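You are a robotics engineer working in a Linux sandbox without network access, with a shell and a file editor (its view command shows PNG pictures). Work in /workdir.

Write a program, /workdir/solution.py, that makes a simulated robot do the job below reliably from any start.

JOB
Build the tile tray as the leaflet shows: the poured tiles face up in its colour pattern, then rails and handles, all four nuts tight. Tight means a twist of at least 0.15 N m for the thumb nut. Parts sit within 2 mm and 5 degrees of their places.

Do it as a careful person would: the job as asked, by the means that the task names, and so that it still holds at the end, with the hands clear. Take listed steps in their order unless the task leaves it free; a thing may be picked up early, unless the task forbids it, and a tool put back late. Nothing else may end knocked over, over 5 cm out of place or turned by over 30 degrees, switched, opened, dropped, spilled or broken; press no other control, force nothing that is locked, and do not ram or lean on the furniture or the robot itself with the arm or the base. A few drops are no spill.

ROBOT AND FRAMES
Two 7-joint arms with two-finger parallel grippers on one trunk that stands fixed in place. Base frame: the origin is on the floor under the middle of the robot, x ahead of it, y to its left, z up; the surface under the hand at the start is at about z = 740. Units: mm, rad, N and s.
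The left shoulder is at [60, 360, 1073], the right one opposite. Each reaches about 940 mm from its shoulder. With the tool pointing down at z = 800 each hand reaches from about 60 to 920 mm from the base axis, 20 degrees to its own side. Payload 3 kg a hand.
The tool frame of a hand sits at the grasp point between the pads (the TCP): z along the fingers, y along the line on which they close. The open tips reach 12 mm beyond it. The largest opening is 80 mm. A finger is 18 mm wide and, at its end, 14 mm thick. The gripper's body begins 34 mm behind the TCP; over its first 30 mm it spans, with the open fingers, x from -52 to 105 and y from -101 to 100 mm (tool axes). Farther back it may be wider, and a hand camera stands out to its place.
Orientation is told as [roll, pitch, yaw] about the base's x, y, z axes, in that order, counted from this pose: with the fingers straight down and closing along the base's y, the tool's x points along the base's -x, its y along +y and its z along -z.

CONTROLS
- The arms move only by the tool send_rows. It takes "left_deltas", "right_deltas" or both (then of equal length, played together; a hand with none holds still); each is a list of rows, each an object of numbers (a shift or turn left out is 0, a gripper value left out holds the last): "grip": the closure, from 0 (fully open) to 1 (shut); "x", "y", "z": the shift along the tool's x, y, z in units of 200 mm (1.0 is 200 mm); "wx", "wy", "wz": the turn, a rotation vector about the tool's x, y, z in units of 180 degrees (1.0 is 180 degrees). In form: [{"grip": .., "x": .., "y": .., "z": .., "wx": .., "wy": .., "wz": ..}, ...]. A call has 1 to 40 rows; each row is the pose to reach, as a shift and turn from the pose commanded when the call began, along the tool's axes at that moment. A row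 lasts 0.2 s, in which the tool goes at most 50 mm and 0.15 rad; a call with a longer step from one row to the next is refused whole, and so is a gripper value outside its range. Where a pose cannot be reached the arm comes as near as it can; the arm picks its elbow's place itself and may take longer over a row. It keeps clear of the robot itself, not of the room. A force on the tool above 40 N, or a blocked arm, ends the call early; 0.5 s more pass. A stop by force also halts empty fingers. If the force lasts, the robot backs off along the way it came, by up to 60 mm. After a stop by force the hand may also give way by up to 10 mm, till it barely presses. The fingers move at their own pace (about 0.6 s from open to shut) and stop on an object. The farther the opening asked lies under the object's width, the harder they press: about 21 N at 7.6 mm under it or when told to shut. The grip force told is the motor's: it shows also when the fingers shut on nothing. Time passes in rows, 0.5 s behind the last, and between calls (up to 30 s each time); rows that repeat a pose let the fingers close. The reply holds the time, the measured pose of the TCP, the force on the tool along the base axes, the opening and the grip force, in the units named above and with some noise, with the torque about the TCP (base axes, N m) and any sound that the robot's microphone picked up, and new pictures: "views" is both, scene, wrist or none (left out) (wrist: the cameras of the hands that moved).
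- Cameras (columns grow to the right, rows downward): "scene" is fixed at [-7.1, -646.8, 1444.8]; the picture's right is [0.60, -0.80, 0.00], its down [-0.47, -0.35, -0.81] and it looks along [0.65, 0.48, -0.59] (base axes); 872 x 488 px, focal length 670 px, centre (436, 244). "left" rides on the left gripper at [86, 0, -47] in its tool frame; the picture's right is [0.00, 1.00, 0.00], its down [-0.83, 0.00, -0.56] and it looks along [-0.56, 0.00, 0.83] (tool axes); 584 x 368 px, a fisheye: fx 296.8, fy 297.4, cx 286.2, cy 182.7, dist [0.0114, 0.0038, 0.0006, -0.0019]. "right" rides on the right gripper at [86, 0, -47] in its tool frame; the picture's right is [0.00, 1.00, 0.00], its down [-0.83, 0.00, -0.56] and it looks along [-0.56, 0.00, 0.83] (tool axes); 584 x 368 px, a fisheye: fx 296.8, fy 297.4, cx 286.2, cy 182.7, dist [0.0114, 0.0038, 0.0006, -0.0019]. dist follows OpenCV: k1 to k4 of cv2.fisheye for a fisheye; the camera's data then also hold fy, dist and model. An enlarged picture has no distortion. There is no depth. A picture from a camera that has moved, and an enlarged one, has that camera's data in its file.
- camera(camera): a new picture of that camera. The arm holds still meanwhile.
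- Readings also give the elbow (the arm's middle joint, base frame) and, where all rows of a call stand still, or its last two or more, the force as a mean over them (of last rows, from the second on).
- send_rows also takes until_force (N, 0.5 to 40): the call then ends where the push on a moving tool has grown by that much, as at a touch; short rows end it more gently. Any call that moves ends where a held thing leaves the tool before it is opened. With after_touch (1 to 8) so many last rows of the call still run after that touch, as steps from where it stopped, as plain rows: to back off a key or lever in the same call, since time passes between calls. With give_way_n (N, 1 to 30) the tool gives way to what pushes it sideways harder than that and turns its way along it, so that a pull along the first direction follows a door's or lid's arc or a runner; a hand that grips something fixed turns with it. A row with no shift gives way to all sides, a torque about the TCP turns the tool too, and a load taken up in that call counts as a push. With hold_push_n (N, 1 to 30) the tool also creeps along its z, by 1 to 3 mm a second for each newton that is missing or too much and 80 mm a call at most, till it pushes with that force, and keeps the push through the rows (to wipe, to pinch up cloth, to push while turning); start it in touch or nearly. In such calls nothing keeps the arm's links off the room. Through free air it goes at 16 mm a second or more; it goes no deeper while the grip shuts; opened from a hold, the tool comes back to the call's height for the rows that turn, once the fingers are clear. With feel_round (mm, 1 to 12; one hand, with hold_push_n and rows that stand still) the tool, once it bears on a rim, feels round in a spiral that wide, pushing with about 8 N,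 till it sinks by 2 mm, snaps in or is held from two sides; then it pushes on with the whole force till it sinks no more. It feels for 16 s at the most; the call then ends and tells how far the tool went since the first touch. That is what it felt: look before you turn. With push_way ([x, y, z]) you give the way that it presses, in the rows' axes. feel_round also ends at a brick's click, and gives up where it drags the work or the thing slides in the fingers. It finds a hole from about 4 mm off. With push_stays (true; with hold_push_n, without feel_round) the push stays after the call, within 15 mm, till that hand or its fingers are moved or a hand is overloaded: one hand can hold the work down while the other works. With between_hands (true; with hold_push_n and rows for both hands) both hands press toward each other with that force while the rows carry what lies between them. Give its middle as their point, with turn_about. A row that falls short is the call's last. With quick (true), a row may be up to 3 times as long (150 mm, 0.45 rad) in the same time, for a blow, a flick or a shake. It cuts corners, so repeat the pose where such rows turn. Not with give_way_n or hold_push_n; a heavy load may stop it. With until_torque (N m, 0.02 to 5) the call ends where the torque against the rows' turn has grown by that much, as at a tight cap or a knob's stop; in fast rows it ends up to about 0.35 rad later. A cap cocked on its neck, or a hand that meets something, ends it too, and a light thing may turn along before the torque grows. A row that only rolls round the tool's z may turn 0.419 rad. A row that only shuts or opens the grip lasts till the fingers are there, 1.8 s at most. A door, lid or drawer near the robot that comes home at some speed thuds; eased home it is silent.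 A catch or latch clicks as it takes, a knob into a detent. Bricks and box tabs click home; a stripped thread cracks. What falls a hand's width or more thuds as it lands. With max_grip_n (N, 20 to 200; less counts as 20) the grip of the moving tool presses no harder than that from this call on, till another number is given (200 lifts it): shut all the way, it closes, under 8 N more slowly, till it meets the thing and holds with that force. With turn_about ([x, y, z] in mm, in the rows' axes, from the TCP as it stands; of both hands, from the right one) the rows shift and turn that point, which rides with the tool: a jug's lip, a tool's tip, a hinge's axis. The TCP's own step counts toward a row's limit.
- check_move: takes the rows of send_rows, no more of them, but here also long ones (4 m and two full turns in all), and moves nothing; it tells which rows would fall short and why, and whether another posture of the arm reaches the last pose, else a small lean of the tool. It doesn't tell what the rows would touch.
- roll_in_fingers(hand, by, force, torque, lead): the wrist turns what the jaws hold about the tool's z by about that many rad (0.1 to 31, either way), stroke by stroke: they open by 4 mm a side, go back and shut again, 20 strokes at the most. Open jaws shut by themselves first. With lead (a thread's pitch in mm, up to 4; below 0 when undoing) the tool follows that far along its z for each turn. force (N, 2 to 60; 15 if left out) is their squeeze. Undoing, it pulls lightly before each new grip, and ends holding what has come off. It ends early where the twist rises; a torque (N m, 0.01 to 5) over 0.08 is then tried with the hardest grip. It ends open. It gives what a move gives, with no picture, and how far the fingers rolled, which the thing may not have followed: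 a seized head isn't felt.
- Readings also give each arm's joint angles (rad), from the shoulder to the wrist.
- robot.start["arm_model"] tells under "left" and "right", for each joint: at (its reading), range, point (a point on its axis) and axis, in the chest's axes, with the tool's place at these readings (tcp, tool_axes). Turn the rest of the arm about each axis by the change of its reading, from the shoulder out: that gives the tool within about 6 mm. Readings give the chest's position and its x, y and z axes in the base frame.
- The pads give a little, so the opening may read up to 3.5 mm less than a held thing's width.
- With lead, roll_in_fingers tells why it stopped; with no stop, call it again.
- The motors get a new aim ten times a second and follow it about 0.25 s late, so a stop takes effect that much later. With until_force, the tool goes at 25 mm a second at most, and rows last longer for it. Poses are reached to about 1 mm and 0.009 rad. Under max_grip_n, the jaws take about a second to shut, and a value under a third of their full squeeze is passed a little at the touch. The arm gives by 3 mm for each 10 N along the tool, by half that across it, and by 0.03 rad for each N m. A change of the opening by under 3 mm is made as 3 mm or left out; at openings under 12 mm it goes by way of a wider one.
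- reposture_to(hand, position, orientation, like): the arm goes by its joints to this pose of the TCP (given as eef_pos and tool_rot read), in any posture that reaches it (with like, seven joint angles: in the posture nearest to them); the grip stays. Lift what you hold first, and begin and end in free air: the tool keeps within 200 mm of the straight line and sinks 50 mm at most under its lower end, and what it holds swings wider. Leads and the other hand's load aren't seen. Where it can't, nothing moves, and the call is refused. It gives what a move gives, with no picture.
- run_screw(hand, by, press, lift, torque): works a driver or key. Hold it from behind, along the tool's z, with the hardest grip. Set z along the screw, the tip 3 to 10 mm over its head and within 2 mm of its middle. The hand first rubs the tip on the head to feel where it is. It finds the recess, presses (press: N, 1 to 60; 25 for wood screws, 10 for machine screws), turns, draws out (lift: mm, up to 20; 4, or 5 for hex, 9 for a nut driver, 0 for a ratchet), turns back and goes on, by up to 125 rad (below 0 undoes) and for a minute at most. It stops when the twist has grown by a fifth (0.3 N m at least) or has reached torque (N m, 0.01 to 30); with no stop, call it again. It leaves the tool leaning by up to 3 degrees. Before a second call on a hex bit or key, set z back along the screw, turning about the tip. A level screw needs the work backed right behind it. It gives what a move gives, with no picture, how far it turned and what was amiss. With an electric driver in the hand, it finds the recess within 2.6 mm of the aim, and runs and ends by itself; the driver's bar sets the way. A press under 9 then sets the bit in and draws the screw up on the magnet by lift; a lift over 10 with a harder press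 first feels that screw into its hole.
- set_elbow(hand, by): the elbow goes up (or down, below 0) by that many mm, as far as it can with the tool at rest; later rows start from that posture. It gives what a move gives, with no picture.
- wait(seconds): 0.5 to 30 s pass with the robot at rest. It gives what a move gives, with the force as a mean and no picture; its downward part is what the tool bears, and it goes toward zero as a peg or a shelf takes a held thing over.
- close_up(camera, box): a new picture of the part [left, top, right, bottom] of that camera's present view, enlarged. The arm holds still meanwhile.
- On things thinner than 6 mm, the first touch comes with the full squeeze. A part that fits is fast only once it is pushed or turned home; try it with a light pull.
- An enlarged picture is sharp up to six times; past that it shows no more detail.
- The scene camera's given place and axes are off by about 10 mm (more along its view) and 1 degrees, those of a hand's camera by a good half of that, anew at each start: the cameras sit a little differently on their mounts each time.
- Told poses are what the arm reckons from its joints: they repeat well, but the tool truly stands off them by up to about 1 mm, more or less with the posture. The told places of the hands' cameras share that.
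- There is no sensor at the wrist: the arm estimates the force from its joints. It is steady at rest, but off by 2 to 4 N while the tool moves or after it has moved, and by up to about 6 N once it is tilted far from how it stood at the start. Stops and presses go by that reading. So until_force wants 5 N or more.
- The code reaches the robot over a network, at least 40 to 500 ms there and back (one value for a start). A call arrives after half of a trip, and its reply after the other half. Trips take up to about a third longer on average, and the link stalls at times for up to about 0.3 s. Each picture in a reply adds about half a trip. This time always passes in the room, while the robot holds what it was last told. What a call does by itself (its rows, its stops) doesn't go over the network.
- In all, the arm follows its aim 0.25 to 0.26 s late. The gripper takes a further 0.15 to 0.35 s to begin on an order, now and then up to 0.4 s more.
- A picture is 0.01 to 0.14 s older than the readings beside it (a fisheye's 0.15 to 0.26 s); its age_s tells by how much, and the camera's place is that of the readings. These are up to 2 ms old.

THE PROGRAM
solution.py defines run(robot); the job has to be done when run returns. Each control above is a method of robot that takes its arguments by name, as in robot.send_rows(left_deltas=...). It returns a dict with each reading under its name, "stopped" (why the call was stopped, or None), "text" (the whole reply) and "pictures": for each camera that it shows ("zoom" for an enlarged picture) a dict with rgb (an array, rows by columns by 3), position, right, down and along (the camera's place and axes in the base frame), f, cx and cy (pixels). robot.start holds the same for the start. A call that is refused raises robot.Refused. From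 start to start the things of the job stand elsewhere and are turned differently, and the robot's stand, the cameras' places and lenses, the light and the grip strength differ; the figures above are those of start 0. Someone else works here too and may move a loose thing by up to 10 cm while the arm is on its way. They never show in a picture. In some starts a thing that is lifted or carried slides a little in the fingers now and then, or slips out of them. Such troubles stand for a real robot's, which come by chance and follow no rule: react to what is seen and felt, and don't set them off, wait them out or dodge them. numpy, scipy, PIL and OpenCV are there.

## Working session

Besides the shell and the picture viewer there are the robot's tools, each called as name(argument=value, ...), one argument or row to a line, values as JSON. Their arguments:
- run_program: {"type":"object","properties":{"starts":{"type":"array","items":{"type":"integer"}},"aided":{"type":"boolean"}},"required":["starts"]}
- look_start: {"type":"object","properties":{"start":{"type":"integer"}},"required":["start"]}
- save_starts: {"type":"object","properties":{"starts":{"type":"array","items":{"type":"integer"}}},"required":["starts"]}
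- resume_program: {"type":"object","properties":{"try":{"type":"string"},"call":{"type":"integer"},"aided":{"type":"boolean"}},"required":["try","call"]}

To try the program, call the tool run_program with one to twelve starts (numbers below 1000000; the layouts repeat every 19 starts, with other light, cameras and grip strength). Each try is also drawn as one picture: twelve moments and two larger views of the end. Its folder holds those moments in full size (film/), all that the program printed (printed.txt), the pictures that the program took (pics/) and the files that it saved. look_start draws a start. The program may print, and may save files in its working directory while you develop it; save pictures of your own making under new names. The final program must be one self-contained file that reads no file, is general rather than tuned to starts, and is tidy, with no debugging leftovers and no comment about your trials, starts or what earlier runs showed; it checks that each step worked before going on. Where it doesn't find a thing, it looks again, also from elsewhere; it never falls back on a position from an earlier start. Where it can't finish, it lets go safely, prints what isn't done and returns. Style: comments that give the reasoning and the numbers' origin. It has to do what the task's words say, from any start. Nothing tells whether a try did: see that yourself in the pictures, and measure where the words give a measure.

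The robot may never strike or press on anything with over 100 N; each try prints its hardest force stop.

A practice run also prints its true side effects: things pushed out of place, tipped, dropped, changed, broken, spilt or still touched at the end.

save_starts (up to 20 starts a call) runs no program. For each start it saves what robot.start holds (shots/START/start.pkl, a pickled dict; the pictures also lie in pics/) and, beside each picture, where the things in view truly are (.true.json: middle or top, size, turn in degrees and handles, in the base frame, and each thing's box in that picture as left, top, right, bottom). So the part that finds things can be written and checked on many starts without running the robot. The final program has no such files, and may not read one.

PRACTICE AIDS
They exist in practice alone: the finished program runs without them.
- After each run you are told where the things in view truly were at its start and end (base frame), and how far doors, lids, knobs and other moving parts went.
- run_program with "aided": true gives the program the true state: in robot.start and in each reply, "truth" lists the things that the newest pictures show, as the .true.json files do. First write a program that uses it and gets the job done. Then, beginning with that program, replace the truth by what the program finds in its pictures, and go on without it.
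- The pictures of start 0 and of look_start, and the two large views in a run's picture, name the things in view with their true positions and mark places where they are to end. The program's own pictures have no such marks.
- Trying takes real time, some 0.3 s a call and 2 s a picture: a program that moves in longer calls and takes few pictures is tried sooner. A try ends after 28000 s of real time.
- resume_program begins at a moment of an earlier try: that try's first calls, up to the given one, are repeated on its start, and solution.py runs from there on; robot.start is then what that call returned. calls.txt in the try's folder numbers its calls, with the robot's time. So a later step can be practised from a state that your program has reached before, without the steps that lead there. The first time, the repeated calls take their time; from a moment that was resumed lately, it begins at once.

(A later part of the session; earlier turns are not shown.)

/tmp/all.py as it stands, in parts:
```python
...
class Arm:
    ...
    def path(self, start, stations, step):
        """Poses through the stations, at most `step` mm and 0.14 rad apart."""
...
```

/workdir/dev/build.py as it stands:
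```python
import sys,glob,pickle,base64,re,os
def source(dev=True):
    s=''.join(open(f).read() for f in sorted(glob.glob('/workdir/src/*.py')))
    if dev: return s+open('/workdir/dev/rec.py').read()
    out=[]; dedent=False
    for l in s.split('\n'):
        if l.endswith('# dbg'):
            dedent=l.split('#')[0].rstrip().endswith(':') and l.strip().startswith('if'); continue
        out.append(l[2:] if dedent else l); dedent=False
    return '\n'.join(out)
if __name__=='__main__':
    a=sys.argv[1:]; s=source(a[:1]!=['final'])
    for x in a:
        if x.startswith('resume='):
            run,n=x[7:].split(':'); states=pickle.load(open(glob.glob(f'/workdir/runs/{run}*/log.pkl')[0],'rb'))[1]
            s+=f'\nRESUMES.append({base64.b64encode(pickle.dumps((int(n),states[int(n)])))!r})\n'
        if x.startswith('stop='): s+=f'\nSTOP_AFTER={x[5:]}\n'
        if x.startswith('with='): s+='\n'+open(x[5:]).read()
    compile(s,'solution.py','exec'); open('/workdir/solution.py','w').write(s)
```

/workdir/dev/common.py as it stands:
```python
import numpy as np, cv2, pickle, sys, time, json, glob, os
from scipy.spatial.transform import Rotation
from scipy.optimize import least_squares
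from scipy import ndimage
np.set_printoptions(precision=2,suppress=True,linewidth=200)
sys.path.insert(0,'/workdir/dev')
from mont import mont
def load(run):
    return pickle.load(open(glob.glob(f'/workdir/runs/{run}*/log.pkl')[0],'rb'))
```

```bash
cd /workdir; ls runs/028_start306 runs/028_start306/film; cat dev/lib.py; cat src/b_parts.py
```

```text
runs/028_start306:
calls.txt
film
film.png
log.pkl
pics
printed.txt
solution.py
trace.txt

runs/028_start306/film:
00_0s.png
01_42s.png
02_99s.png
03_140s.png
04_220s.png
05_305s.png
06_475s.png
07_735s.png
08_1013s.png
09_1197s.png
10_1567s.png
11_1838s.png
import sys,glob
sys.path.insert(0,'/workdir/dev')
from common import *
from build import source
open('/tmp/all.py','w').write(source())
exec(compile(source(),'/tmp/all.py','exec'),globals())
def tool_of(r,h): return frame(r[h+'_eef_pos'],Rotation.from_euler('xyz',r[h+'_tool_rot']).as_matrix()@DOWN)
def views_of(log,mounts):
    R={}; out={}
    for i,(n,kw,r) in enumerate(log):
        R.update(r)
        if n in('close_up','camera') and kw['camera']!='scene':
            h=kw['camera']; out[i]=View(r['pictures']['zoom' if n=='close_up' else h],tool_of(R,h),mounts[h],R[h+'_finger_gap']); out[i].arm=h
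    return out
def overlay(v,items,around=(),k=2,search=True,im=None):
    if im is None: im=cv2.resize(v.rgb[...,::-1],None,fx=k,fy=k,interpolation=cv2.INTER_CUBIC)
    for shape,pose in items:
        o=Outline(v,shape,pose,[a for a in list(around)+list(items) if a[1] is not pose])
        if len(o)==0: continue
        o.search(1); ok=o.support(pose)
        for p,g in zip(o.pixels,ok): cv2.circle(im,tuple(np.round((p+0.5)*k*16-8).astype(int)),16,(0,255,0) if g else (0,0,255),-1,cv2.LINE_AA,4)
    return im
class Done(BaseException): pass
class Replay:
    """gives the logged replies of a run back"""
    replaying=True
    class Refused(Exception): pass
    def __init__(s,run,first=0,last=10**9):
        s.dir=glob.glob(f'/workdir/runs/{run}*/')[0]; s.log,s.states=pickle.load(open(s.dir+'log.pkl','rb')); s.n=first; s.last=last
        files=sorted((f for f in glob.glob(s.dir+'pics/*.png') if not os.path.basename(f).startswith('000')),key=lambda f:int(os.path.basename(f).split('_')[0]))
        ns=[n for n,(a,b,r) in sorted(s.log.items()) if n and not isinstance(r,str) and r.get('pictures')]
        s.files=dict(zip(ns,files[len(files)-len(ns):]))
        s.start=s.full(0) if first==0 else {}
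    def full(s,n):
        r=dict(s.log[n][2])
        if r.get('pictures'):
            r['pictures']={k:dict(v,rgb=cv2.imread(s.files[n] if n else f'{s.dir}pics/000_{k}.png')[...,::-1]) for k,v in r['pictures'].items()}
        return r
    def __getattr__(s,name):
        def call(**kw):
            s.n+=1
            if s.n>s.last or s.n not in s.log: raise Done('end')
            if s.log[s.n][0]!=name: raise Done(f'diverged at {s.n}: {name} for {s.log[s.n][0]}')
            if isinstance(s.log[s.n][2],str): raise s.Refused(s.log[s.n][2])
            return s.full(s.n)
        return call
def replay(name,first=0,last=10**9):
    global RESUME
    r=Replay(name,first,last); RESUME=(first,r.states[first]) if first else None
    try: run(r)
    except Done as e: print(e)
def view_at(r,n):
    """the view of call n, with the mounts of the last checkpoint before it"""
    R={}
    for k in sorted(r.log):
        if k<=n and not isinstance(r.log[k][2],str): R.update(r.log[k][2])
    st=r.states[max(k for k in r.states if k<n)]; h=r.log[n][1]['camera']; a=st['arms'][h=='right']
    pic=r.full(n)['pictures']; pic=pic.get('zoom') or pic[h]
    return View(pic,tool_of(R,h),a['mount'],R[h+'_finger_gap'],a.get('green',np.array([100,120,98.]))),st
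def table_of(st):
    t=Table(); th=lambda x:Thing(x[0],x[1],x[2] is True)
    t.outline=st['outline']; t.tray=th(st['tray']); t.leaflet=th(st['leaflet']); t.loose=[th(x) for x in st['loose']]; t.built=[PLACES[i] for i in st['built']]
    return t


# ----------------------------------------------------------------------------
# The kit, as measured in calibrated close-ups. Each part's origin is the middle of
# its underside, with x along its length.
# ----------------------------------------------------------------------------

TABLE_Z = 740.0
FLOOR = 12.0                 # the base board's top over the table: 10 mm on 2 mm feet
PITCH = 53.0                 # of the pockets; 4 mm ridges leave 49 mm for a 48 mm tile
STUD_X, STUD_Y, STUD_TOP = 119.0, 93.0, 41.0
TILE_WIDTH, TILE_HEIGHT = 48.0, 8.4
RAIL_HEIGHT, HANDLE_HEIGHT, HANDLE_FOOT, BAR_WIDTH = 16.0, 36.0, 4.0, 18.0
NUT_WIDTH, NUT_HEIGHT = 21.0, 15.0
STUDS = [level(end * STUD_X, side * STUD_Y, 0) for end, side in ((-1, 1), (1, -1), (1, 1), (-1, -1))]
TIP = 12.0                   # the fingertips reach this far beyond the TCP

# The leaflet's rows in the order of its steps 2 to 4, each from left to right. Half a turn
# of the tray gives the same pattern, so either long side may count as the back.
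PATTERN = (("orange", "magenta", "teal", "purple"),
           ("magenta", "teal", "teal", "magenta"),
           ("purple", "teal", "magenta", "orange"))
COLOURS = ("orange", "magenta", "teal", "purple")


def tray_shape():
    floor = FLOOR - 0.2
    shape = [prism(rectangle(257.8, 204.2), 1.7, floor, "wood")]
    ridge = np.array([[-2, 0], [2, 0], [2, 4.2], [1, 5.9], [-1, 5.9], [-2, 4.2]]) + [0, floor]
    for line in np.arange(-2, 2.1) * PITCH:
        shape.append(extruded(ridge + [line, 0], 1, -1.5 * PITCH - 2, 1.5 * PITCH + 2, "white"))
    for line in np.arange(-1.5, 1.6) * PITCH:
        shape.append(extruded(ridge + [line, 0], 0, -2 * PITCH - 2, 2 * PITCH + 2, "white"))
    for end in (-1, 1):
        shape.append(prism(rectangle(19, 166, end * 119.3), floor, FLOOR + 14.5, "walnut"))
    return shape + [solid.moved(stud) for stud in STUDS for solid in stud_shape()]


def stud_shape():
    outline = circle(6.0, count=12)
    return [prism(outline, FLOOR - 0.2, STUD_TOP - 1.7, "steel"),
            prism(outline, STUD_TOP - 1.7, STUD_TOP - 0.2, "steel", taper=0.6)]


def tile_shape(colour):
    corner = np.array([[24, 21.8], [23.35, 23.35], [21.8, 24]])
    outline = np.vstack([corner @ turn((0, 0, quarter * np.pi / 2))[:2, :2].T for quarter in range(4)])
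    return [prism(outline, 0.2, TILE_HEIGHT - 0.6, "white"), prism(outline, TILE_HEIGHT - 0.6, TILE_HEIGHT, colour)]


def rail_shape():
    holes = [prism(circle(7.6, end * STUD_X, 0, 16), -0.02, RAIL_HEIGHT - 0.08, "hole") for end in (-1, 1)]
    return [prism(rectangle(257.6, 17.7), 0, RAIL_HEIGHT - 0.1, "walnut"), *holes]


def handle_shape():
    shape = [prism(rectangle(99.6, 17.8), HANDLE_HEIGHT - 5, HANDLE_HEIGHT, "strap")]
    for end in (-1, 1):
        riser = np.array([[60.4, HANDLE_FOOT], [54.4, HANDLE_FOOT], [43.8, 35], [49.8, 35]]) * [end, 1]
        shape.append(prism(rectangle(47.6, 17.8, end * 78.2), 0, HANDLE_FOOT, "strap"))
        shape.append(extruded(riser, 1, -8.9, 8.9, "strap"))
    return shape


def nut_shape():
    return [prism(circle(19.8, count=24), 0, 0.5, "brass", taper=20.8 / 19.8),
            prism(circle(20.8, count=24), 0.5, 12.8, "brass"), prism(circle(17.8, count=24), 12.8, 15, "brass")]


def leaflet_shape(lean):
    """The sheet, 420 x 300 mm, with the room above its stand's foot, which reaches 195 mm back.
    The origin is the middle of its lower edge, y points backwards."""
    return [extruded([[0, 0], [195, 0], [195, 5], [300 * np.sin(lean), 300 * np.cos(lean)]], 0, -210, 210, "paper")]


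@lru_cache(maxsize=None)
def finger_shape(gap):
    """What the hand hides from its own camera, in the tool's frame and a little oversize."""
    shape = [prism(rectangle(90, 210), -90, -31, "robot")]
    for side in (-1, 1):
        for profile in ([[0, 12.3], [15, 12.3], [15, -7], [0, -7]], [[8, -3], [15, -3], [28, -20], [28, -40], [8, -40]]):
            shape.append(extruded((np.array(profile) + [gap / 2, 0]) * [side, 1], 0, -11, 11, "robot"))
    return shape


SHAPES = {"tray": tray_shape(), "rail": rail_shape(), "handle": handle_shape(), "nut": nut_shape(),
          "leaflet": leaflet_shape(np.radians(25)), **{colour: tile_shape(colour) for colour in COLOURS}}
CORNERS = {kind: np.vstack([solid.corners for solid in shape]) for kind, shape in SHAPES.items()}


@lru_cache(maxsize=None)
def masking_shape(kind):
    """A box, 4 mm oversize, that covers a held part in pictures."""
    length, width, height = CORNERS[kind].max(0)
    return [prism(rectangle(2 * length + 8, 2 * width + 8), -4, height + 4, "robot")]


class Place(namedtuple("Place", "kind x y z yaw")):
    """Where a part belongs, in the tray's frame."""

    @property
    def pose(self):
        return level(*self[1:])


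# In the leaflet's order: the tiles row by row, the side rails, the handles, the nuts.
PLACES = (
    [Place(colour, (column - 1.5) * PITCH, (1 - row) * PITCH, FLOOR, 0)
     for row, colours in enumerate(PATTERN) for column, colour in enumerate(colours)]
    + [Place("rail", 0, side * STUD_Y, FLOOR, 0) for side in (1, -1)]
    + [Place("handle", end * STUD_X, 0, FLOOR + RAIL_HEIGHT, np.pi / 2) for end in (-1, 1)]
    + [Place("nut", *stud[:2, 3], FLOOR + RAIL_HEIGHT + HANDLE_FOOT, 0) for stud in STUDS])


@lru_cache(maxsize=None)
def assembly(places):
    """The tray with the parts of these places, as one shape."""
    return SHAPES["tray"] + [solid.moved(place.pose) for place in places for solid in SHAPES[place.kind]]
```

View /workdir/runs/028_start306/film.png

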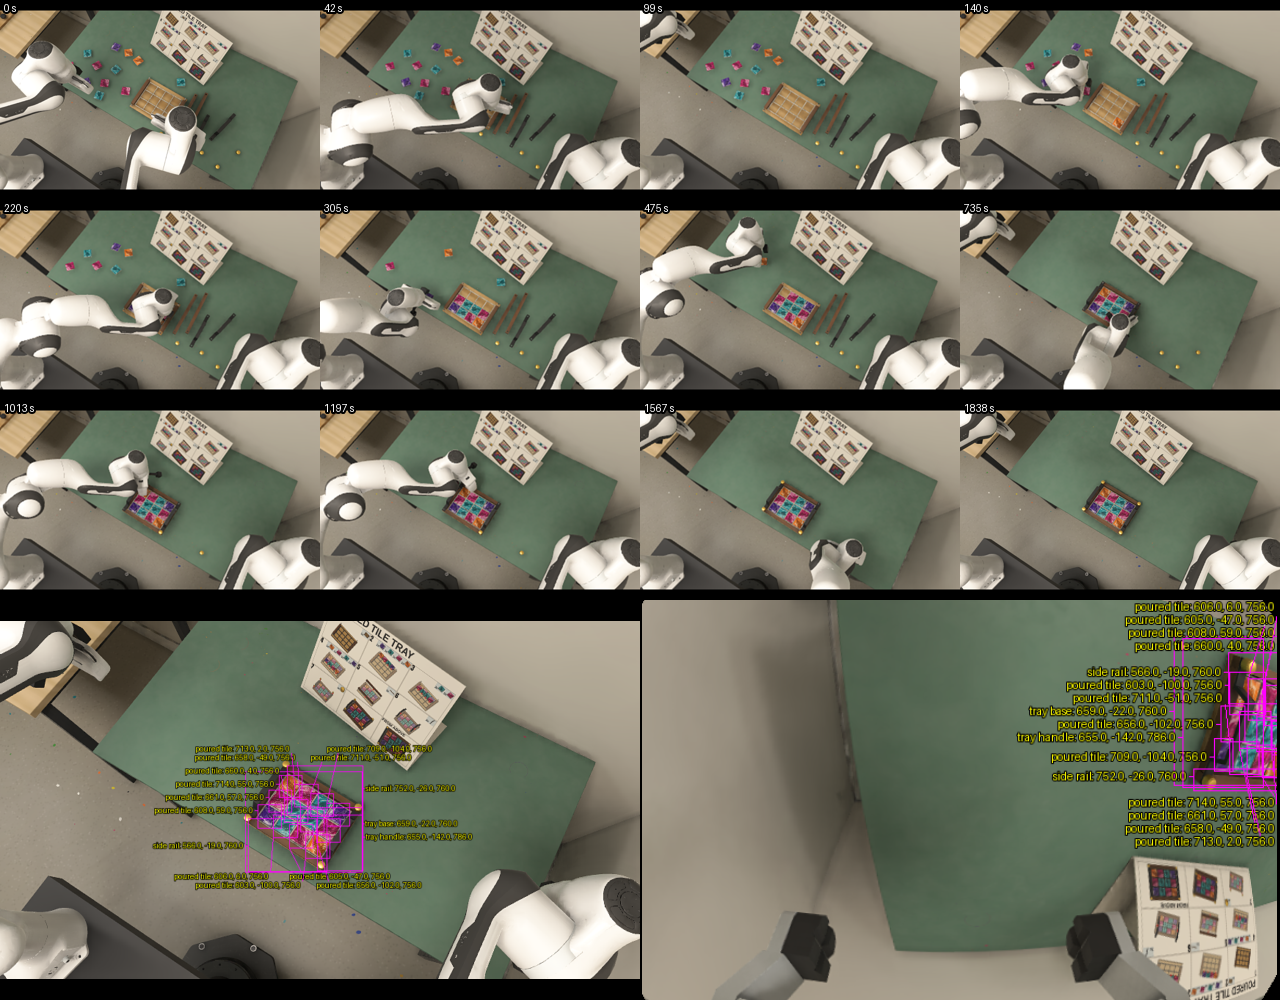

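```bash
cd /workdir && for s in 306 307 313; do echo == $s; grep -A2000 -m1 "PLACE 16" runs/028_start$s/trace.txt | grep "^##" | grep "rolled\|seated\|  nut\|PLACE\|MISHAP" | cut -c3-150 | head -42; done
```

```text
== 306
 === PLACE 16 nut
   nut [ 0.33 -0.28 -2.6 ] [-0.  0. -0.]
   rolled 18.68 None [ 562.  -137.   792.2]
   rolled 15.71 None [ 561.6 -137.1  791.4]
   rolled 13.60 None [ 561.2 -137.3  792.3]
   rolled 3.61 the twist at the wrist rose to the torque asked for [ 562.3 -137.   792.6]
   rolled 6.00 None [ 562.2 -137.1  792.8]
   seated 0.96 0.98 0.42 [-0.31 -0.29 -0.03] [0. 0. 0.] 0.96
 === PLACE 17 nut
   nut [ 0.03  0.59 -2.55] [-4. -4. -1.]
   rolled 18.68 None [755.9  95.1 792.7]
   rolled 15.71 None [756.2  95.1 791.9]
   rolled 8.36 None [755.1  95.3 791.9]
   rolled 9.11 None [754.9  95.5 793.3]
   rolled 9.67 None [755.   94.8 794.4]
   seated 0.90 0.97 0.83 [ 0.43 -0.34  0.62] [0. 0. 0.] 0.91
 === PLACE 18 nut
   nut [-0.12  0.26 -3.01] [ 1. -2. -2.]
   rolled 18.68 None [568.7 101.  791.8]
   rolled 15.71 None [568.6 100.4 790. ]
   rolled 15.71 None [569.2 101.2 789.1]
   rolled 12.41 None [569.5 101.5 789.4]
   seated 0.86 0.92 2.65 [0.74 1.47 2.08] [0. 0. 0.] 0.84
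 === PLACE 19 nut
   nut [-0.21  0.09 -3.19] [-0.  0. -0.]
   rolled 18.50 None [ 747.3 -141.   790.9]
   rolled 15.71 None [ 747.1 -143.3  788.4]
   rolled 15.71 None [ 747.3 -144.9  787.9]
   rolled 9.08 None [ 747.1 -145.1  788.3]
   seated 0.93 0.98 0.48 [0.18 0.36 0.26] [0. 0. 0.] 0.93
== 307
 === PLACE 16 nut
   nut [-0.65 -0.18 -3.07] [2. 0. 2.]
   rolled 19.01 None [ 584.2 -177.7  793.3]
   rolled 15.71 None [ 584.1 -177.9  791.5]
   rolled 15.71 None [ 584.5 -177.5  792.4]
   rolled 13.25 None [ 583.7 -178.9  793. ]
   seated 0.81 0.96 1.43 [-0.54  0.47  1.24] [0. 0. 0.] 0.78
 === PLACE 17 nut
   nut [ 0.43  0.1  -3.02] [ 0. -4.  1.]
   rolled 18.15 None [706.9  98.1 792.3]
   rolled 15.71 None [706.   97.5 791. ]
   rolled 14.50 None [705.6  97.7 791. ]
   rolled 17.98 None [704.3  98.4 792.2]
   seated 0.88 0.97 0.82 [-0.21  0.53  0.59] [0. 0. 0.] 0.88
 === PLACE 18 nut
   nut [-0.64 -0.59 -2.99] [-4. -1.  2.]
   rolled 18.50 None [525.   52.6 792.3]
   rolled 15.71 None [524.9  52.1 790.4]
   rolled 13.25 None [525.6  52.3 789.8]
   rolled 16.06 None [525.4  52.1 789. ]
   seated 0.79 0.90 2.22 [-0.15  1.54  1.6 ] [0. 0. 0.] 0.83
 === PLACE 19 nut
   nut [-0.13  0.49 -3.9 ] [-0.  3. -3.]
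   rolled 18.68 None [ 762.4 -136.3  793.5]
   rolled 15.71 None [ 762.7 -135.5  791.2]
   rolled 15.71 None [ 762.8 -136.   790.8]
   rolled 15.71 None [ 762.9 -136.3  790.7]
   seated 0.94 0.95 0.67 [-0.02  0.6   0.31] [0. 0. 0.] 0.94
== 313
 === PLACE 16 nut
   nut [-0.02 -0.69 -3.1 ] [-3. -5. -0.]
   rolled 18.68 None [ 692.8 -170.   793. ]
   rolled 15.71 None [ 692.3 -170.5  791.1]
   rolled 4.14 the twist at the wrist rose to the torque asked for [ 692.2 -171.4  791.1]
   rolled 6.00 None [ 692.  -172.5  791.8]
   rolled 5.41 None [ 691.3 -171.2  791.4]
   rolled 7.42 the twist at the wrist rose to the torque asked for [ 690.8 -172.4  791.3]
   seated 0.94 0.98 1.74 [0.95 0.58 1.33] [0. 0. 0.] 0.94
 === PLACE 17 nut
   nut [ 0.33 -0.31  1.05] [ 5.  2. -1.]
   nut [ 0.02 -0.36 -1.57] [ 4.  2. -2.]
   nut [-0.08 -0.36  0.94] [ 3.  4. -0.]
 !!! MISHAP the part won't go into its place
   nut [ 0.   -0.35 -3.23] [2. 2. 2.]
   rolled 18.50 None [450.5  10.4 792.4]
   rolled 15.71 None [449.7   8.9 792.3]
   rolled 13.42 None [448.9  10.  793.6]
   rolled 5.85 the twist at the wrist rose to the torque asked for [448.1  10.1 794.3]
   rolled 6.00 None [448.6  10.5 794.8]
   seated 0.89 0.98 1.29 [0.98 0.5  0.67] [0. 0. 0.] 0.82
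 === PLACE 18 nut
   nut [-0.08 -0.09 -0.15] [ 2. -0. -1.]
   nut [ 0.35 -0.1  -2.75] [0. 0. 6.]
   rolled 18.85 None [ 452.4 -176.5  792.5]
   rolled 15.71 None [ 452.2 -176.2  791.1]
   rolled 7.40 the twist at the wrist rose to the torque asked for [ 451.1 -175.7  791.9]
   rolled 5.20 the twist at the wrist rose to the torque asked for [ 451.4 -175.9  791.8]
   rolled 6.00 None [ 450.7 -176.   792.4]
   rolled 0.19 the twist at the wrist rose to the torque asked for [ 450.6 -176.   792. ]
   rolled 6.00 None [ 449.5 -174.9  793.3]
   seated 0.86 0.97 2.45 [1.31 0.71 1.94] [0. 0. 0.] 0.86
 === PLACE 19 nut
   nut [-0.35 -0.22 -2.2 ] [ 0. -4. -2.]
   rolled 18.85 None [685.6  14.1 793.1]
   rolled 15.53 None [685.2  14.3 792.6]
   rolled 7.77 the twist at the wrist rose to the torque asked for [685.2  14.2 792.5]
   rolled 6.00 None [684.8  14.3 792.5]
   rolled 0.19 the twist at the wrist rose to the torque asked for [684.7  14.5 792.6]
   rolled 6.00 None [685.6  14.6 792.3]
   seated 0.93 0.95 1.04 [0.53 0.38 0.8 ] [0. 0. 0.] 0.93
```

```bash
cd /workdir && cat src/d_table.py
```

```text
# ----------------------------------------------------------------------------
# Finding things
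# ----------------------------------------------------------------------------

def ringed(z, length, width, x=0.0, ring=7.0):
    """A top face, and with a negative weight the band round it."""
    inner, outer = length * width, (length + 2 * ring) * (width + 2 * ring)
    against = 0.5 / (outer - inner)
    return [(z, rectangle(length, width, x), 1 + against * inner),
            (z, rectangle(length + 2 * ring, width + 2 * ring, x), -against * outer)]


# What a thing looks like from above: (height, outline, weight) patches, and the yaws to try (degrees).
TEMPLATES = {
    "tray": (ringed(FLOOR, 258, 204, ring=12), range(0, 180, 4)),
    "leaflet": ([(0, rectangle(410, 20, 0, 12), 1.0), (0, rectangle(410, 14, 0, -9), -0.7),
                 (0, rectangle(14, 12, -224, 2), -0.3), (0, rectangle(14, 12, 224, 2), -0.3)], range(-136, -43, 2)),
    "rail": (ringed(RAIL_HEIGHT, 258, 18, ring=9), range(0, 180, 2)),
    "handle": ([(z, outline, weight * share)
                for share, *face in ((0.5, HANDLE_HEIGHT, 100, 18), (0.25, HANDLE_FOOT, 42, 18, 81),
                                     (0.25, HANDLE_FOOT, 42, 18, -81))
                for z, outline, weight in ringed(*face)], range(0, 180, 3)),
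    "nut": (ringed(NUT_HEIGHT - 1, 17, 17, ring=9), [0]),
    **{colour: (ringed(TILE_HEIGHT, TILE_WIDTH, TILE_WIDTH), range(0, 90, 6)) for colour in COLOURS},
}
# The materials that speak for a thing: its own first, then those that blur and glare turn it into.
MARKS = {
    "tray": {"wood": 1, "walnut": 1, "orange": 1, "white": 0.6, "magenta": 0.8, "teal": 0.8, "purple": 0.8},
    "leaflet": {"white": 1},
    "rail": {"walnut": 1, "white": 0.6, "wood": 0.6},
    "handle": {"strap": 1, "white": 0.5},
    "nut": {"brass": 1, "wood": 0.6, "orange": 0.5},
    "orange": {"orange": 1, "wood": 0.8, "walnut": 0.5, "white": 0.3},
    **{colour: {colour: 1, "white": 0.3} for colour in ("magenta", "teal", "purple")},
}
CELL = 3.0     # mm, of the plans in which templates are matched
RANGE = 640.0  # farther off, a fisheye's pixel covers over 2 mm and the view is too flat


@lru_cache(maxsize=None)
def kernels(kind, degrees):
    """A template turned by a yaw, as one correlation kernel for each height."""
    patches = TEMPLATES[kind][0]
    turned = [outline @ turn((0, 0, np.radians(degrees)))[:2, :2].T / CELL for _, outline, _ in patches]
    half = np.ceil(np.abs(np.vstack(turned)).max(0)).astype(int) + 1
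    layers = {}
    for (z, _, weight), outline in zip(patches, turned):
        fine = np.zeros((2 * half[::-1] + 1) * 4, np.float32)
        cv2.fillConvexPoly(fine, np.round((outline + half + 0.5) * 4 - 0.5).astype(np.int32), 1)
        patch = cv2.resize(fine, None, fx=0.25, fy=0.25, interpolation=cv2.INTER_AREA)
        layers[z] = layers.get(z, 0) + patch * (weight / patch.sum())
    return layers


def plan(views, masks, low, high, z):
    """The mean of the views' masks, drawn from above at one height. NaN marks hidden pixels."""
    x, y = np.meshgrid(np.arange(low[0], high[0], CELL), np.arange(low[1], high[1], CELL))
    total, count = np.zeros((2, *x.shape), np.float32)
    for view, mask in zip(views, masks):
        pixels = view.project(np.stack([x, y, np.full_like(x, z)], -1)).astype(np.float32)
        values = cv2.remap(mask.astype(np.float32), pixels[..., 0], pixels[..., 1], cv2.INTER_LINEAR)
        seen = view.shows(pixels) & ~np.isnan(values)
        total += np.where(seen, values, 0)
        count += seen
    return total / np.maximum(count, 1)


def matches(views, masks, kind, least):
    """Poses on the table at which a thing's template scores at least so much, the best first."""
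    patches, yaws = TEMPLATES[kind]
    spots = np.vstack([view.on_level(np.argwhere(mask[::3, ::3] > 0.55)[:, ::-1] * 3, TABLE_Z + patches[0][0])
                       for view, mask in zip(views, masks)])[:, :2]
    if len(spots) < 4:
        return []
    low, high = spots.min(0) - 30, spots.max(0) + 30
    plans = {z: plan(views, masks, low, high, TABLE_Z + z) for z in kernels(kind, 0)}
    if plans[patches[0][0]].sum() * CELL ** 2 < least * cv2.contourArea(patches[0][1].astype(np.float32)):
        return []
    best, best_yaw = np.zeros((2, *plans[patches[0][0]].shape))
    for yaw in yaws:
        score = sum(cv2.filter2D(plans[z], -1, kernel, borderType=cv2.BORDER_CONSTANT)
                    for z, kernel in kernels(kind, yaw).items())
        best_yaw[score > best] = yaw
        best = np.maximum(best, score)
    peaks = np.argwhere((best >= least) & (best == ndimage.maximum_filter(best, 7)))
    return [level(*(low + CELL * peak[::-1]), TABLE_Z, np.radians(best_yaw[tuple(peak)]))
            for peak in sorted(peaks, key=lambda peak: -best[tuple(peak)])[:12]]


@lru_cache(maxsize=None)
def face_points(kind):
    """Points spread over a thing's top faces."""
    steps = np.linspace(-0.8, 0.8, 5)
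    return np.array([[*(outline.mean(0) + (outline[2] - outline.mean(0)) * (a, b)), z]
                     for z, outline, weight in TEMPLATES[kind][0] if weight > 0 for a in steps for b in steps])


def marked(view, kind):
    """For each pixel how much it speaks for a kind of thing."""
    return np.array([MARKS[kind].get(name, 0.0) for name in PALETTE], np.float32)[view.materials]


class Thing:
    """Something that lies level on the table, or else `on_top` of other things."""

    def __init__(self, kind, pose, on_top=False):
        self.kind, self.pose, self.on_top = kind, pose, on_top

    @property
    def body(self):
        return SHAPES[self.kind], self.pose

    @property
    def corners(self):
        return apply(self.pose, CORNERS[self.kind])

    @property
    def points(self):
        return np.vstack([self.corners, apply(self.pose, face_points(self.kind))])


class Relief:
    """The height of some bodies over each mm of the table, grown sideways by a margin."""

    LOW, SIZE = np.array([100, -1000]), np.array([1200, 2000])

    def __init__(self, bodies, margin):
        self.heights = np.full(self.SIZE, TABLE_Z, np.float32)
        for shape, pose in bodies:
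            for solid in shape:
                corners = apply(pose, solid.corners)[:, :2]
                (x0, y0), (x1, y1) = self.cells(corners.min(0) - margin), self.cells(corners.max(0) + margin) + 1
                tops = solid.top(pose, np.mgrid[x0:x1, y0:y1].reshape(2, -1).T + self.LOW, margin)
                patch = self.heights[x0:x1, y0:y1]
                np.maximum(patch, tops.reshape(patch.shape), out=patch)

    def fill(self, height):
        np.maximum(self.heights, TABLE_Z + height, out=self.heights)

    def cells(self, points):
        return np.clip(np.round(points[..., :2] - self.LOW).astype(int), 0, self.SIZE - 1)

    def under(self, points):
        cells = self.cells(points)
        return self.heights[cells[..., 0], cells[..., 1]]

    def clearance(self, points):
        """How far these points could still sink."""
        return float((points[..., 2] - self.under(points)).min())


class Table:
    """What is known to stand on the table, kept up to date from pictures."""

    def __init__(self):
        self.outline = self.tray = self.leaflet = None
        self.loose, self.in_hand = [], []
        self.built = []  # the tray's filled places

    def bodies(self, *without):
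        things = [thing for thing in (self.tray, self.leaflet, *self.loose) if thing and thing not in without]
        return ([thing.body for thing in things]
                + [(SHAPES[place.kind], self.tray.pose @ place.pose) for place in self.built if place not in without])

    def assembly(self, *without):
        """The tray with what is mounted on it, as one shape."""
        return assembly(tuple(place for place in self.built if place not in without))

    def relief(self, margin, *without):
        relief = Relief(self.bodies(*without), margin)
        if self.outline is not None:  # the wall stands right behind the table
            relief.heights[int(self.outline[:, 0].max() + 10 - Relief.LOW[0]):] = 2000
        return relief

    def inside(self, spots):
        """How far inside the table's edge these spots lie."""
        inward = unit(np.roll(self.outline, -1, 0) - self.outline)[:, ::-1] * [-1, 1]
        return (np.asarray(spots)[..., :2] @ inward.T - (self.outline * inward).sum(1)).min(-1)

    def missing(self):
        """The kinds of which fewer are known than the kit has."""
        known = self.loose + self.in_hand + self.built
        return Counter(place.kind for place in PLACES) - Counter(part.kind for part in known)

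    def expected(self, view, bodies):
        """The material that every third pixel should show; "paper" also stands for all beyond
        the table, and "robot" for all that is too far off to judge."""
        width, height = view.size
        pixels = np.stack(np.meshgrid(np.arange(1, width + 2, 3), np.arange(1, height + 2, 3)), -1)
        materials = cast([*bodies, *view.hand], view.eye, view.rays(pixels).reshape(-1, 3))[1] // 2
        materials = materials.reshape(pixels.shape[:2])
        if self.outline is not None:
            spots = view.on_level(pixels, TABLE_Z + 8)
            materials[(materials == 0) & (self.inside(spots) < -8)] = MATERIAL["paper"]
            materials[np.linalg.norm(spots - view.eye, axis=-1) > RANGE] = MATERIAL["robot"]
        return materials

    @staticmethod
    def enlarged(view, coarse, grow=1):
        """A mask made from `expected`, grown by some of its cells and brought to the picture's size."""
        coarse = ndimage.maximum_filter(coarse, 2 * grow + 1)
        return coarse.repeat(3, 0).repeat(3, 1)[:view.size[1], :view.size[0]]

    def unexplained(self, view, kind, expected):
        """For each pixel how much it speaks for a thing of this kind that isn't known yet.
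        On the bare table all of the kind's marks count, on other things only its own material."""
        own = MATERIAL[next(iter(MARKS[kind]))]
        mask = np.where(self.enlarged(view, (expected != 0) & (expected != MATERIAL["paper"])),
                        view.materials == own, marked(view, kind))
        mask *= ~self.enlarged(view, (expected == own) | (expected == MATERIAL["paper"]))
        return np.where(self.enlarged(view, expected == MATERIAL["robot"]), np.nan, mask)

    def find_outline(self, views):
        """The table's edge: the hull of the largest green patch."""
        self.outline, low, high = None, np.array([200, -1000]), np.array([1300, 1000])
        masks = [np.where(self.enlarged(view, self.expected(view, []) != 0), np.nan, view.materials == 0)
                 for view in views]
        green = cv2.morphologyEx((plan(views, masks, low, high, TABLE_Z) > 0.6).astype(np.uint8),
                                 cv2.MORPH_OPEN, np.ones((7, 7), np.uint8))
        patches, count = ndimage.label(green)
        if count:
            cells = np.argwhere(patches == 1 + np.bincount(patches[patches > 0] - 1).argmax())[:, ::-1]
            self.outline = low + CELL * cv2.convexHull(cells.astype(np.int32))[:, 0]

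    def find_large(self, views, kind):
        """The tray or the leaflet: the best match whose edges some view bears out."""
        masks = [self.unexplained(view, kind, self.expected(view, [])) for view in views]
        for pose in matches(views, masks, kind, 0.4):
            if self.inside(pose[:3, 3]) > 80:  # else it is the wall behind the table
                shape = self.assembly() if kind == "tray" else SHAPES[kind]
                fits = [fit(view, shape, pose, spans=(14, 8, 4, 2)) for view in views]
                found = [support * len(Outline(view, shape, pose, [])) for view, (pose, support) in zip(views, fits)]
                pose, support = fits[np.argmax(found)]
                if support > 0.5:
                    return Thing(kind, pose)
        return None

    @staticmethod
    def sight(view, thing, around):
        """The share of a thing's top that a view should show, and how much that part looks like it."""
        points = apply(thing.pose, face_points(thing.kind))
        pixels, distances = view.project(points), np.linalg.norm(points - view.eye, axis=1)
        depth = cast([*around, thing.body, *view.hand], view.eye, unit(points - view.eye))[0]
        shown = view.shows(pixels, 4) & (depth > distances - 4) & (distances < RANGE)
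        if not shown.any():
            return 0.0, 0.0
        columns, rows = pixels[shown].round().astype(int).T
        return shown.mean(), marked(view, thing.kind)[rows, columns].mean()

    def best_view(self, views, thing):
        """The nearest view with all of a thing in its frame and most of it unhidden, if any."""
        around, best, highest = self.bodies(thing), None, 0
        for view in views:
            shown = self.sight(view, thing, around)[0] * view.shows(view.project(thing.corners), 6).all()
            worth = shown / np.linalg.norm(view.eye - thing.pose[:3, 3])
            if shown > 0.7 and worth > highest:
                best, highest = view, worth
        return best

    def confirm(self, view, thing, spans, freedom=ON_TABLE, also=()):
        """Refits a thing; tells whether edges and colour bear it out there."""
        around = self.bodies(thing)
        pose, support = fit(view, *thing.body, around, ON_TOP if thing.on_top else freedom, spans, also)
        shown, likeness = self.sight(view, Thing(thing.kind, pose), around)
        note('    confirm', thing.kind, pose[:3, 3], tilt_of(pose), support, shown, likeness) if thing.on_top else 0  # dbg
        # A nut's flanks mirror the table and teal is close to its green: their outlines are faint.
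        # On the tray's many colours it takes more likeness to be sure.
        if (shown < 0.3 or likeness < (0.65 if thing.on_top else 0.4)
                or support < {"nut": 0.25, "teal": 0.4}.get(thing.kind, 0.55)):
            return False
        thing.pose = pose
        return True

    def observe(self, views):
        """Follows the loose parts that the views show, drops those that are gone and adds new ones."""
        for thing in list(self.loose):
            view = self.best_view(views, thing)
            if view is None:
                sights = [self.sight(view, thing, self.bodies(thing)) for view in views]
                gone = any(shown > 0.35 and likeness < 0.25 for shown, likeness in sights)
            else:
                gone = not self.confirm(view, thing, (5, 2))
            if gone:
                self.loose.remove(thing)
        self.discover(views)

    def discover(self, views):
        for kind in self.missing():
            expected = [self.expected(view, self.bodies()) for view in views]
            masks = [self.unexplained(view, kind, materials) for view, materials in zip(views, expected)]
            for pose in matches(views, masks, kind, 0.35):
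                if kind in self.missing() and not self.add(views, Thing(kind, pose), (9, 4, 2)) and len(views) == 1:
                    any(self.add(views, thing, (14, 7, 3, 2)) for thing in self.lifted(views[0], Thing(kind, pose)))

    def lifted(self, view, thing):
        """A match assumes the table's height. These lie on the same line of sight, on top of other things."""
        relief, top = self.relief(0), apply(thing.pose, UP * TEMPLATES[thing.kind][0][0][0])
        for height in range(6, 45, 6):
            pose = shifted(thing.pose, (view.eye - top) * height / (view.eye - top)[2])
            ground = relief.under(apply(pose, face_points(thing.kind))) - TABLE_Z
            if np.percentile(ground, 40) - 3 < height < ground.max() + 3:
                yield Thing(thing.kind, pose, on_top=True)

    def add(self, views, thing, spans):
        """Takes up a matched thing if a fit bears it out and it is none of the known ones."""
        view = self.best_view(views, thing)
        if view is None or not self.confirm(view, thing, spans):
            return False
        rays = unit(apply(thing.pose, face_points(thing.kind)) - view.eye)
        alike = [body for body in self.bodies() if body[0] is SHAPES[thing.kind]]
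        if np.isfinite(cast(alike, view.eye, rays)[0]).mean() < 0.4:
            self.loose.append(thing)
        return True
```

```bash
cd /workdir && cat > /tmp/s1.py <<'EOF'
from lib import *
import os
for d in sorted(glob.glob('/workdir/runs/0[12]*_start*/')):
    if not os.path.exists(d+'log.pkl'): continue
    try: log,states=pickle.load(open(d+'log.pkl','rb'))
    except Exception as e: continue
    R={}; sounds=Counter()
    for n,(name,kw,r) in sorted(log.items()):
        if isinstance(r,str): continue
        if r.get('stopped') and 'left the tool' in r['stopped']:
            h='left' if 'left_deltas' in kw else 'right'
            rows=kw[h+'_deltas']
            print(d[-13:],n,h,'gap',R[h+'_finger_gap'],'from',np.round(R[h+'_eef_pos']),'to',np.round(r[h+'_eef_pos']),len(rows),r['stopped'][:18],'t',r['time_s'], r.get('sound') or r.get('sounds'))
        for k in r:
            if 'sound' in k and r[k]: sounds[str(r[k])[:40]]+=1
        R.update(r)
    if sounds: print('    ',d[-13:],dict(sounds))
EOF
dev/py /tmp/s1.py
```

```text
016_start139/ 108 left gap 46.8 from [579. 161. 755.] to [579. 161. 791.] 4 stopped in row 4 ( t 155.2 None
016_start139/ 323 left gap 46.8 from [818. 360. 790.] to [721. 110. 804.] 20 stopped in row 15  t 410.5 None
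022_start139/ 91 left gap 47.2 from [663. 319. 755.] to [664. 319. 790.] 4 stopped in row 4 ( t 133.8 None
022_start139/ 334 left gap 47.2 from [880. 366. 757.] to [880. 366. 791.] 4 stopped in row 4 ( t 401.4 None
022_start139/ 380 left gap 47.2 from [704.  64. 803.] to [704.  66. 778.] 4 stopped in row 4 ( t 458.1 None
022_start139/ 495 right gap 17.3 from [ 733. -192.  759.] to [ 733. -192.  793.] 4 stopped in row 4 ( t 600.7 None
026_start300/ 298 right gap 17.4 from [ 576. -252.  758.] to [ 576. -252.  793.] 4 stopped in row 4 ( t 347.1 None
026_start301/ 45 right gap 17.3 from [ 475. -116.  794.] to [ 534. -245.  822.] 12 stopped in row 9 ( t 81.5 None
026_start301/ 266 left gap 46.7 from [506.  -9. 825.] to [519. 159. 829.] 5 stopped in row 5 ( t 414.1 None
026_start305/ 61 right gap 47.0 from [563. 204. 789.] to [529. 248. 819.] 5 stopped in row 4 ( t 92.9 None
026_start305/ 109 left gap 47.0 from [567. 203. 754.] to [567. 203. 789.] 4 stopped in row 4 ( t 162.8 None
026_start305/ 476 right gap 17.3 from [ 540. -431.  778.] to [ 539. -432.  813.] 4 stopped in row 4 ( t 622.3 None
026_start305/ 612 left gap 19.6 from [520.  61. 791.] to [540.  14. 809.] 10 stopped in row 6 ( t 811.4 None
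028_start312/ 151 left gap 47.3 from [445. 442. 753.] to [445. 443. 789.] 4 stopped in row 4 ( t 232.3 None
028_start312/ 336 right gap 17.3 from [ 541. -451.  793.] to [ 536. -413.  805.] 21 stopped in row 4 ( t 478.6 None
```

```bash
cd /workdir && cat src/c_camera.py src/0_head.py
```

```text
# ----------------------------------------------------------------------------
# Pictures
# ----------------------------------------------------------------------------

DARK = 15.0  # added to each colour channel, so that grain in the dark counts for little


class View:
    """A hand camera's picture, with the tool's pose and opening at that moment."""

    def __init__(self, picture, tool, mount, gap, green=None):
        self.rgb = np.ascontiguousarray(picture["rgb"])
        self.green = green  # the table's colour in this camera
        self.size = np.array(self.rgb.shape[1::-1])
        self.focal = np.array([picture["f"], picture.get("fy", picture["f"])], float)
        self.centre = np.array([picture["cx"], picture["cy"]], float)
        self.dist = np.asarray(picture["dist"], float) if picture.get("model") == "fisheye" else None
        self.tool = tool
        self.hand = [(finger_shape(round(gap)), tool)]  # the bodies that ride with the camera
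        self.pose = tool @ mount  # the camera's

    @property
    def eye(self):
        return self.pose[:3, 3]

    def _bend(self, angle):
        square, k = angle * angle, self.dist
        return 1 + square * (k[0] + square * (k[1] + square * (k[2] + square * k[3])))

    def project(self, points):
        local = (np.asarray(points, float) - self.eye) @ self.pose[:3, :3]
        if self.dist is None:
            scale = 1 / np.maximum(local[..., 2], 1e-3)
        else:
            radius = np.hypot(local[..., 0], local[..., 1]) + 1e-9
            angle = np.minimum(np.arctan2(radius, local[..., 2]), 1.6)
            scale = angle * self._bend(angle) / radius
        return local[..., :2] * scale[..., None] * self.focal + self.centre

    def rays(self, pixels):
        flat = (np.asarray(pixels, float) - self.centre) / self.focal
        if self.dist is None:
            ahead = np.ones(flat.shape[:-1])
        else:
            bent = angle = np.hypot(flat[..., 0], flat[..., 1]) + 1e-9
            for _ in range(3):
                angle = bent / self._bend(angle)
            ahead = bent / np.tan(angle)
        return unit(np.concatenate([flat, ahead[..., None]], -1)) @ self.pose[:3, :3].T

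    def on_level(self, pixels, z):
        rays = self.rays(pixels)
        return self.eye + rays * ((z - self.eye[2]) / np.minimum(rays[..., 2], -1e-3))[..., None]

    def shows(self, pixels, margin=2):
        inside = np.all((pixels >= margin) & (pixels <= self.size - 1 - margin), -1)
        if self.dist is not None:  # a fisheye's corners are black beyond about 325 px
            inside &= np.linalg.norm(pixels - self.centre, axis=-1) < 318 - margin
        return inside

    def colours(self, pixels):
        pixels = np.asarray(pixels, np.float32)
        return cv2.remap(self.rgb, pixels[..., 0], pixels[..., 1], cv2.INTER_LINEAR,
                         borderMode=cv2.BORDER_REPLICATE)

    def table_colour(self):
        """The commonest colour on the table's middle: it tells the camera's colour cast."""
        pixels = self.project(np.mgrid[450:850:8, -600:600:8, :1].reshape(3, -1).T + UP * TABLE_Z)
        colours = self.colours(pixels[None, self.shows(pixels)])[0]
        hues = tint(colours)[:, :2]
        alike = np.linalg.norm(hues[::10, None] - hues, axis=-1) < 0.06
        return np.median(colours[alike[alike.sum(1).argmax()]], 0)

    @cached_property
    def materials(self):
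        """For each pixel the material with the nearest typical colour."""
        smooth = cv2.GaussianBlur(self.rgb, (0, 0), 0.8)
        tints, green = tint(smooth), self.green
        for _ in range(3):  # the light differs from view to view
            near = np.linalg.norm((tints[::4, ::4] - tint(green))[..., :2], axis=-1) < 0.12
            if near.mean() > 0.05:
                green = np.median(smooth[::4, ::4][near], 0)
        numbers, colours = map(np.array, zip(*SORTED))
        typical = tint(np.minimum((colours + DARK) * (green + DARK) / (colours[0] + DARK) - DARK, 255))
        return numbers[(2 * tints @ typical.T - (typical ** 2).sum(1)).argmax(-1)]


def tint(rgb):
    """Redness, blueness and (weighted low, since shadows change it) brightness, as logarithms:
    differences between two tints don't depend on a camera's exposure and colour cast."""
    logs = np.log(np.asarray(rgb, np.float32) + DARK)
    return np.stack([logs[..., 0] - logs[..., 1], logs[..., 2] - logs[..., 1], 0.35 * logs.mean(-1)], -1)


TINTS = tint([colours[:2] for colours in PALETTE.values()]).reshape(-1, 3)
SORTED = [(MATERIAL[name], colour) for name in list(PALETTE)[:MATERIAL["steel"]] for colour in PALETTE[name]]


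# ----------------------------------------------------------------------------
# Fitting a shape's edges to a picture
# ----------------------------------------------------------------------------

def cast(scene, eye, rays):
    """Distance and look of the first thing along each ray; scene: (shape, pose) pairs."""
    depth = np.full(len(rays), np.inf)
    look = np.zeros(len(rays), int)  # the table's, where no shape is hit
    for shape, pose in scene:
        own_eye, own_rays = (eye - pose[:3, 3]) @ pose[:3, :3], rays @ pose[:3, :3]
        for solid in shape:
            toward = solid.middle - own_eye
            near = np.flatnonzero(toward @ toward - (own_rays @ toward) ** 2 < solid.radius ** 2)
            if len(near):
                reach, face = solid.entry(own_eye, own_rays[near])
                first = reach < depth[near]
                depth[near[first]], look[near[first]] = reach[first], solid.looks(pose)[face[first]]
    return depth, look


class Outline:
    """Points on those edges of a shape that a view should show as a change of colour."""

    def __init__(self, view, shape, pose, around, spacing=5.0):
        eye = apply(inverse(pose), view.eye)
        points, tangents, owners = [], [], []
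        for number, solid in enumerate(shape):
            front = (solid.planes[:, :3] @ eye > solid.planes[:, 3])[solid.edge_faces]
            looks = solid.looks(pose)[solid.edge_faces]
            wanted = (front[:, 0] != front[:, 1]) | (front.all(1) & (looks[:, 0] != looks[:, 1]))
            ends = solid.corners[solid.edges[wanted]]
            pixels = view.project(apply(pose, ends))
            counts = np.clip(np.round(np.linalg.norm(pixels[:, 1] - pixels[:, 0], axis=1) / spacing), 1, 120)
            for (a, b), count in zip(ends, counts.astype(int)):
                shares = (np.arange(count) + 0.5) / count  # of the edge's length in the picture
                shares /= shares + (1 - shares) * np.linalg.norm(b - eye) / np.linalg.norm(a - eye)
                points.append(a + (b - a) * shares[:, None])
                tangents.append(np.tile(unit(b - a), (count, 1)))
                owners.append(np.full(count, number))
        points, tangents, owners = map(np.concatenate, (points, tangents, owners))
        world = apply(pose, points)
        pixels = view.project(world)
        along = unit(view.project(apply(pose, points + 0.1 * tangents)) - pixels)
        keep = view.shows(pixels, 5)
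        points, owners, world, pixels, along = (a[keep] for a in (points, owners, world, pixels, along))
        normals = along[:, ::-1] * [1, -1]

        # What lies 1.5 px to either side tells which change to expect; fingers spoil a wider band.
        steps = np.array([0.0, -1.5, 1.5, -7.0, 7.0])[:, None, None]
        rays = view.rays(pixels + steps * normals).reshape(-1, 3)
        scene = [(shape, pose), *around, *view.hand]
        depth, look = (a.reshape(5, -1) for a in cast(scene, view.eye, rays))
        change = TINTS[look[2]] - TINTS[look[1]]
        keep = ((depth[0] > np.linalg.norm(world - view.eye, axis=1) - 1.0)
                & (look // 2 != MATERIAL["robot"]).all(0)
                & (np.linalg.norm(change, axis=1) > 0.12))
        self.view, self.distances = view, np.linalg.norm(world[keep] - view.eye, axis=1)
        self.points, self.owners, self.pixels = points[keep], owners[keep], pixels[keep]
        self.normals, self.change = normals[keep], change[keep]

    def __len__(self):
        return len(self.points)

    def search(self, span):
        """Finds for each point the three likeliest edges within about `span` mm along its normal."""
        self.scale = self.view.focal[0] / np.median(self.distances)  # px per mm
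        self.span = np.clip(span * self.scale, 3, 60)
        reach = int(np.ceil(1.3 * self.span)) + 3
        offsets = np.arange(-reach, reach + 1.0)
        line = self.pixels[:, None] + offsets[:, None] * self.normals[:, None]
        along = (self.normals[:, ::-1] * [1, -1])[:, None]
        profile = tint(np.mean([self.view.colours(line + side * along) for side in (-1.5, 0, 1.5)], 0))
        slope = ndimage.gaussian_filter1d(profile, 1.0, axis=1, order=1, mode="nearest")
        size = np.linalg.norm(self.change, axis=1)[:, None]
        rise = np.maximum(np.einsum("nsc,nc->ns", slope, self.change) / size, 0)
        rise *= self.view.shows(line)
        # A blurred step of the expected size has a slope of about 0.3 of it per pixel.
        score = np.minimum(rise / (0.3 * size), 1) * (rise / (np.linalg.norm(slope, axis=2) + 1e-6)) ** 2
        before, here, after = rise[:, :-2], rise[:, 1:-1], rise[:, 2:]
        score = score[:, 1:-1] * ((here > before) & (here >= after))
        place = offsets[1:-1] + 0.5 * (before - after) / np.minimum(before - 2 * here + after, -1e-9)
        best = np.argsort(-score * np.exp(-0.5 * (offsets[1:-1] / reach) ** 2), axis=1)[:, :3]
        self.scores = np.take_along_axis(score, best, 1)
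        self.offsets = np.clip(np.take_along_axis(place, best, 1), -reach, reach)

    def shift(self, pose):
        """How far along their normals the points move when the shape takes this pose (px)."""
        return ((self.view.project(apply(pose, self.points)) - self.pixels) * self.normals).sum(1)

    def pull(self, shift, narrow):
        """Toward which offset the edges near `shift` pull each point, and with what weight.
        As `narrow` goes from 0 to 1, "near" shrinks from the whole span to under a pixel."""
        blur = (0.7 * self.span) ** (1 - narrow) * 0.8 ** narrow
        weights = self.scores ** 2 * np.exp(-0.5 * ((self.offsets - shift[:, None]) / blur) ** 2)
        total = weights.sum(1)
        # The points of one edge share its bias, so each counts as no surer than 1.5 mm.
        return (weights * self.offsets).sum(1) / (total + 1e-9), total / (total + 0.1) / (0.5 + (1.5 * self.scale) ** 2)

    def support(self, pose):
        """Which points have a clear edge within 1.5 px."""
        return ((np.abs(self.offsets - self.shift(pose)[:, None]) < 1.5) & (self.scores > 0.2)).any(1)


# How far a thing is likely to shift (mm) and turn (rad) along its own axes: a fit's prior.
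ON_TABLE = np.array([20, 20, 0, 0, 0, 0.4])
CLOSE = np.array([20, 20, 0.7, 0, 0, 0.4])     # a close-up also shows the arm's error in height
ON_TOP = np.array([20, 20, 8, 0.15, 0.15, 0.4])  # a part that lies on other things
FREE = np.array([20, 20, 20, 0.4, 0.4, 0.4])


def nudged(pose, step):
    return pose @ frame(step[:3], turn(step[3:]))


def fit(view, shape, pose, around=(), freedom=ON_TABLE, spans=(4.0, 1.5), also=()):
    """Moves a shape onto its edges in a view (and `also` in further ones), searching `spans` (mm)
    round it in turn. Returns the pose and the share of the expected edge that was found."""
    basis = np.diag(freedom)[np.flatnonzero(freedom)]
    first, total = pose, np.zeros(len(basis))
    for span in spans:
        outlines = [Outline(each, shape, pose, around) for each in (view, *also)]
        outlines = [outline for outline in outlines if len(outline) >= 8]
        if not outlines:
            return pose, 0.0
        slopes = []
        for outline in outlines:
            outline.search(span)
            slopes.append(np.column_stack([outline.shift(nudged(first, (total + 1e-3 * e) @ basis)) / 1e-3
                                           for e in np.eye(len(basis))]))
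        step = np.zeros(len(basis))
        for share in np.repeat(np.linspace(0, 1, 7), 2):  # from a wide pull to a narrow one
            stiffness, force = np.eye(len(basis)), -total
            for outline, slope in zip(outlines, slopes):
                target, weight = outline.pull(slope @ step, share)
                stiffness, force = stiffness + slope.T * weight @ slope, force + slope.T * weight @ target
            step = np.linalg.solve(stiffness, force)
        total = total + step
        pose = nudged(first, total @ basis)
    return pose, float(np.concatenate([outline.support(pose) for outline in outlines]).mean())
"""Builds the poured tile tray."""

import itertools
from collections import Counter, namedtuple
from functools import cached_property, lru_cache

import cv2
import numpy as np
from scipy import ndimage
from scipy.optimize import least_squares
from scipy.spatial.transform import Rotation

# Typical colours of each material as the hand cameras show them: facing up, in shade, and
# further ones such as pale marbling or glare. Only their ratios to the table's are used.
PALETTE = {
    "table": ((105, 135, 108), (105, 135, 108), (45, 60, 46), (70, 92, 72), (165, 188, 162)),
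    "wood": ((185, 148, 92), (125, 103, 52)),
    "white": ((193, 190, 175), (150, 147, 130), (125, 122, 115), (240, 236, 218)),
    "walnut": ((125, 88, 64), (62, 48, 34)),
    "strap": ((58, 56, 54), (32, 33, 30), (80, 78, 76)),
    "brass": ((160, 130, 42), (160, 130, 42), (215, 172, 62), (110, 95, 25), (240, 215, 110)),
    "orange": ((215, 130, 60), (215, 130, 60), (160, 85, 35)),
    "magenta": ((190, 65, 110), (190, 65, 110), (205, 130, 155), (120, 30, 65)),
    "teal": ((55, 145, 148), (55, 145, 148), (125, 180, 178), (25, 85, 90)),
    "purple": ((110, 72, 150), (110, 72, 150), (150, 125, 175), (60, 40, 100)),
    # These only serve to predict edges: no pixel is sorted under them.
    "steel": ((175, 172, 162), (175, 172, 162)),
    "hole": ((25, 17, 12), (25, 17, 12)),
    "paper": ((200, 195, 180), (200, 195, 180)),
    "robot": ((60, 60, 60), (60, 60, 60)),
}
MATERIAL = {name: number for number, name in enumerate(PALETTE)}
```

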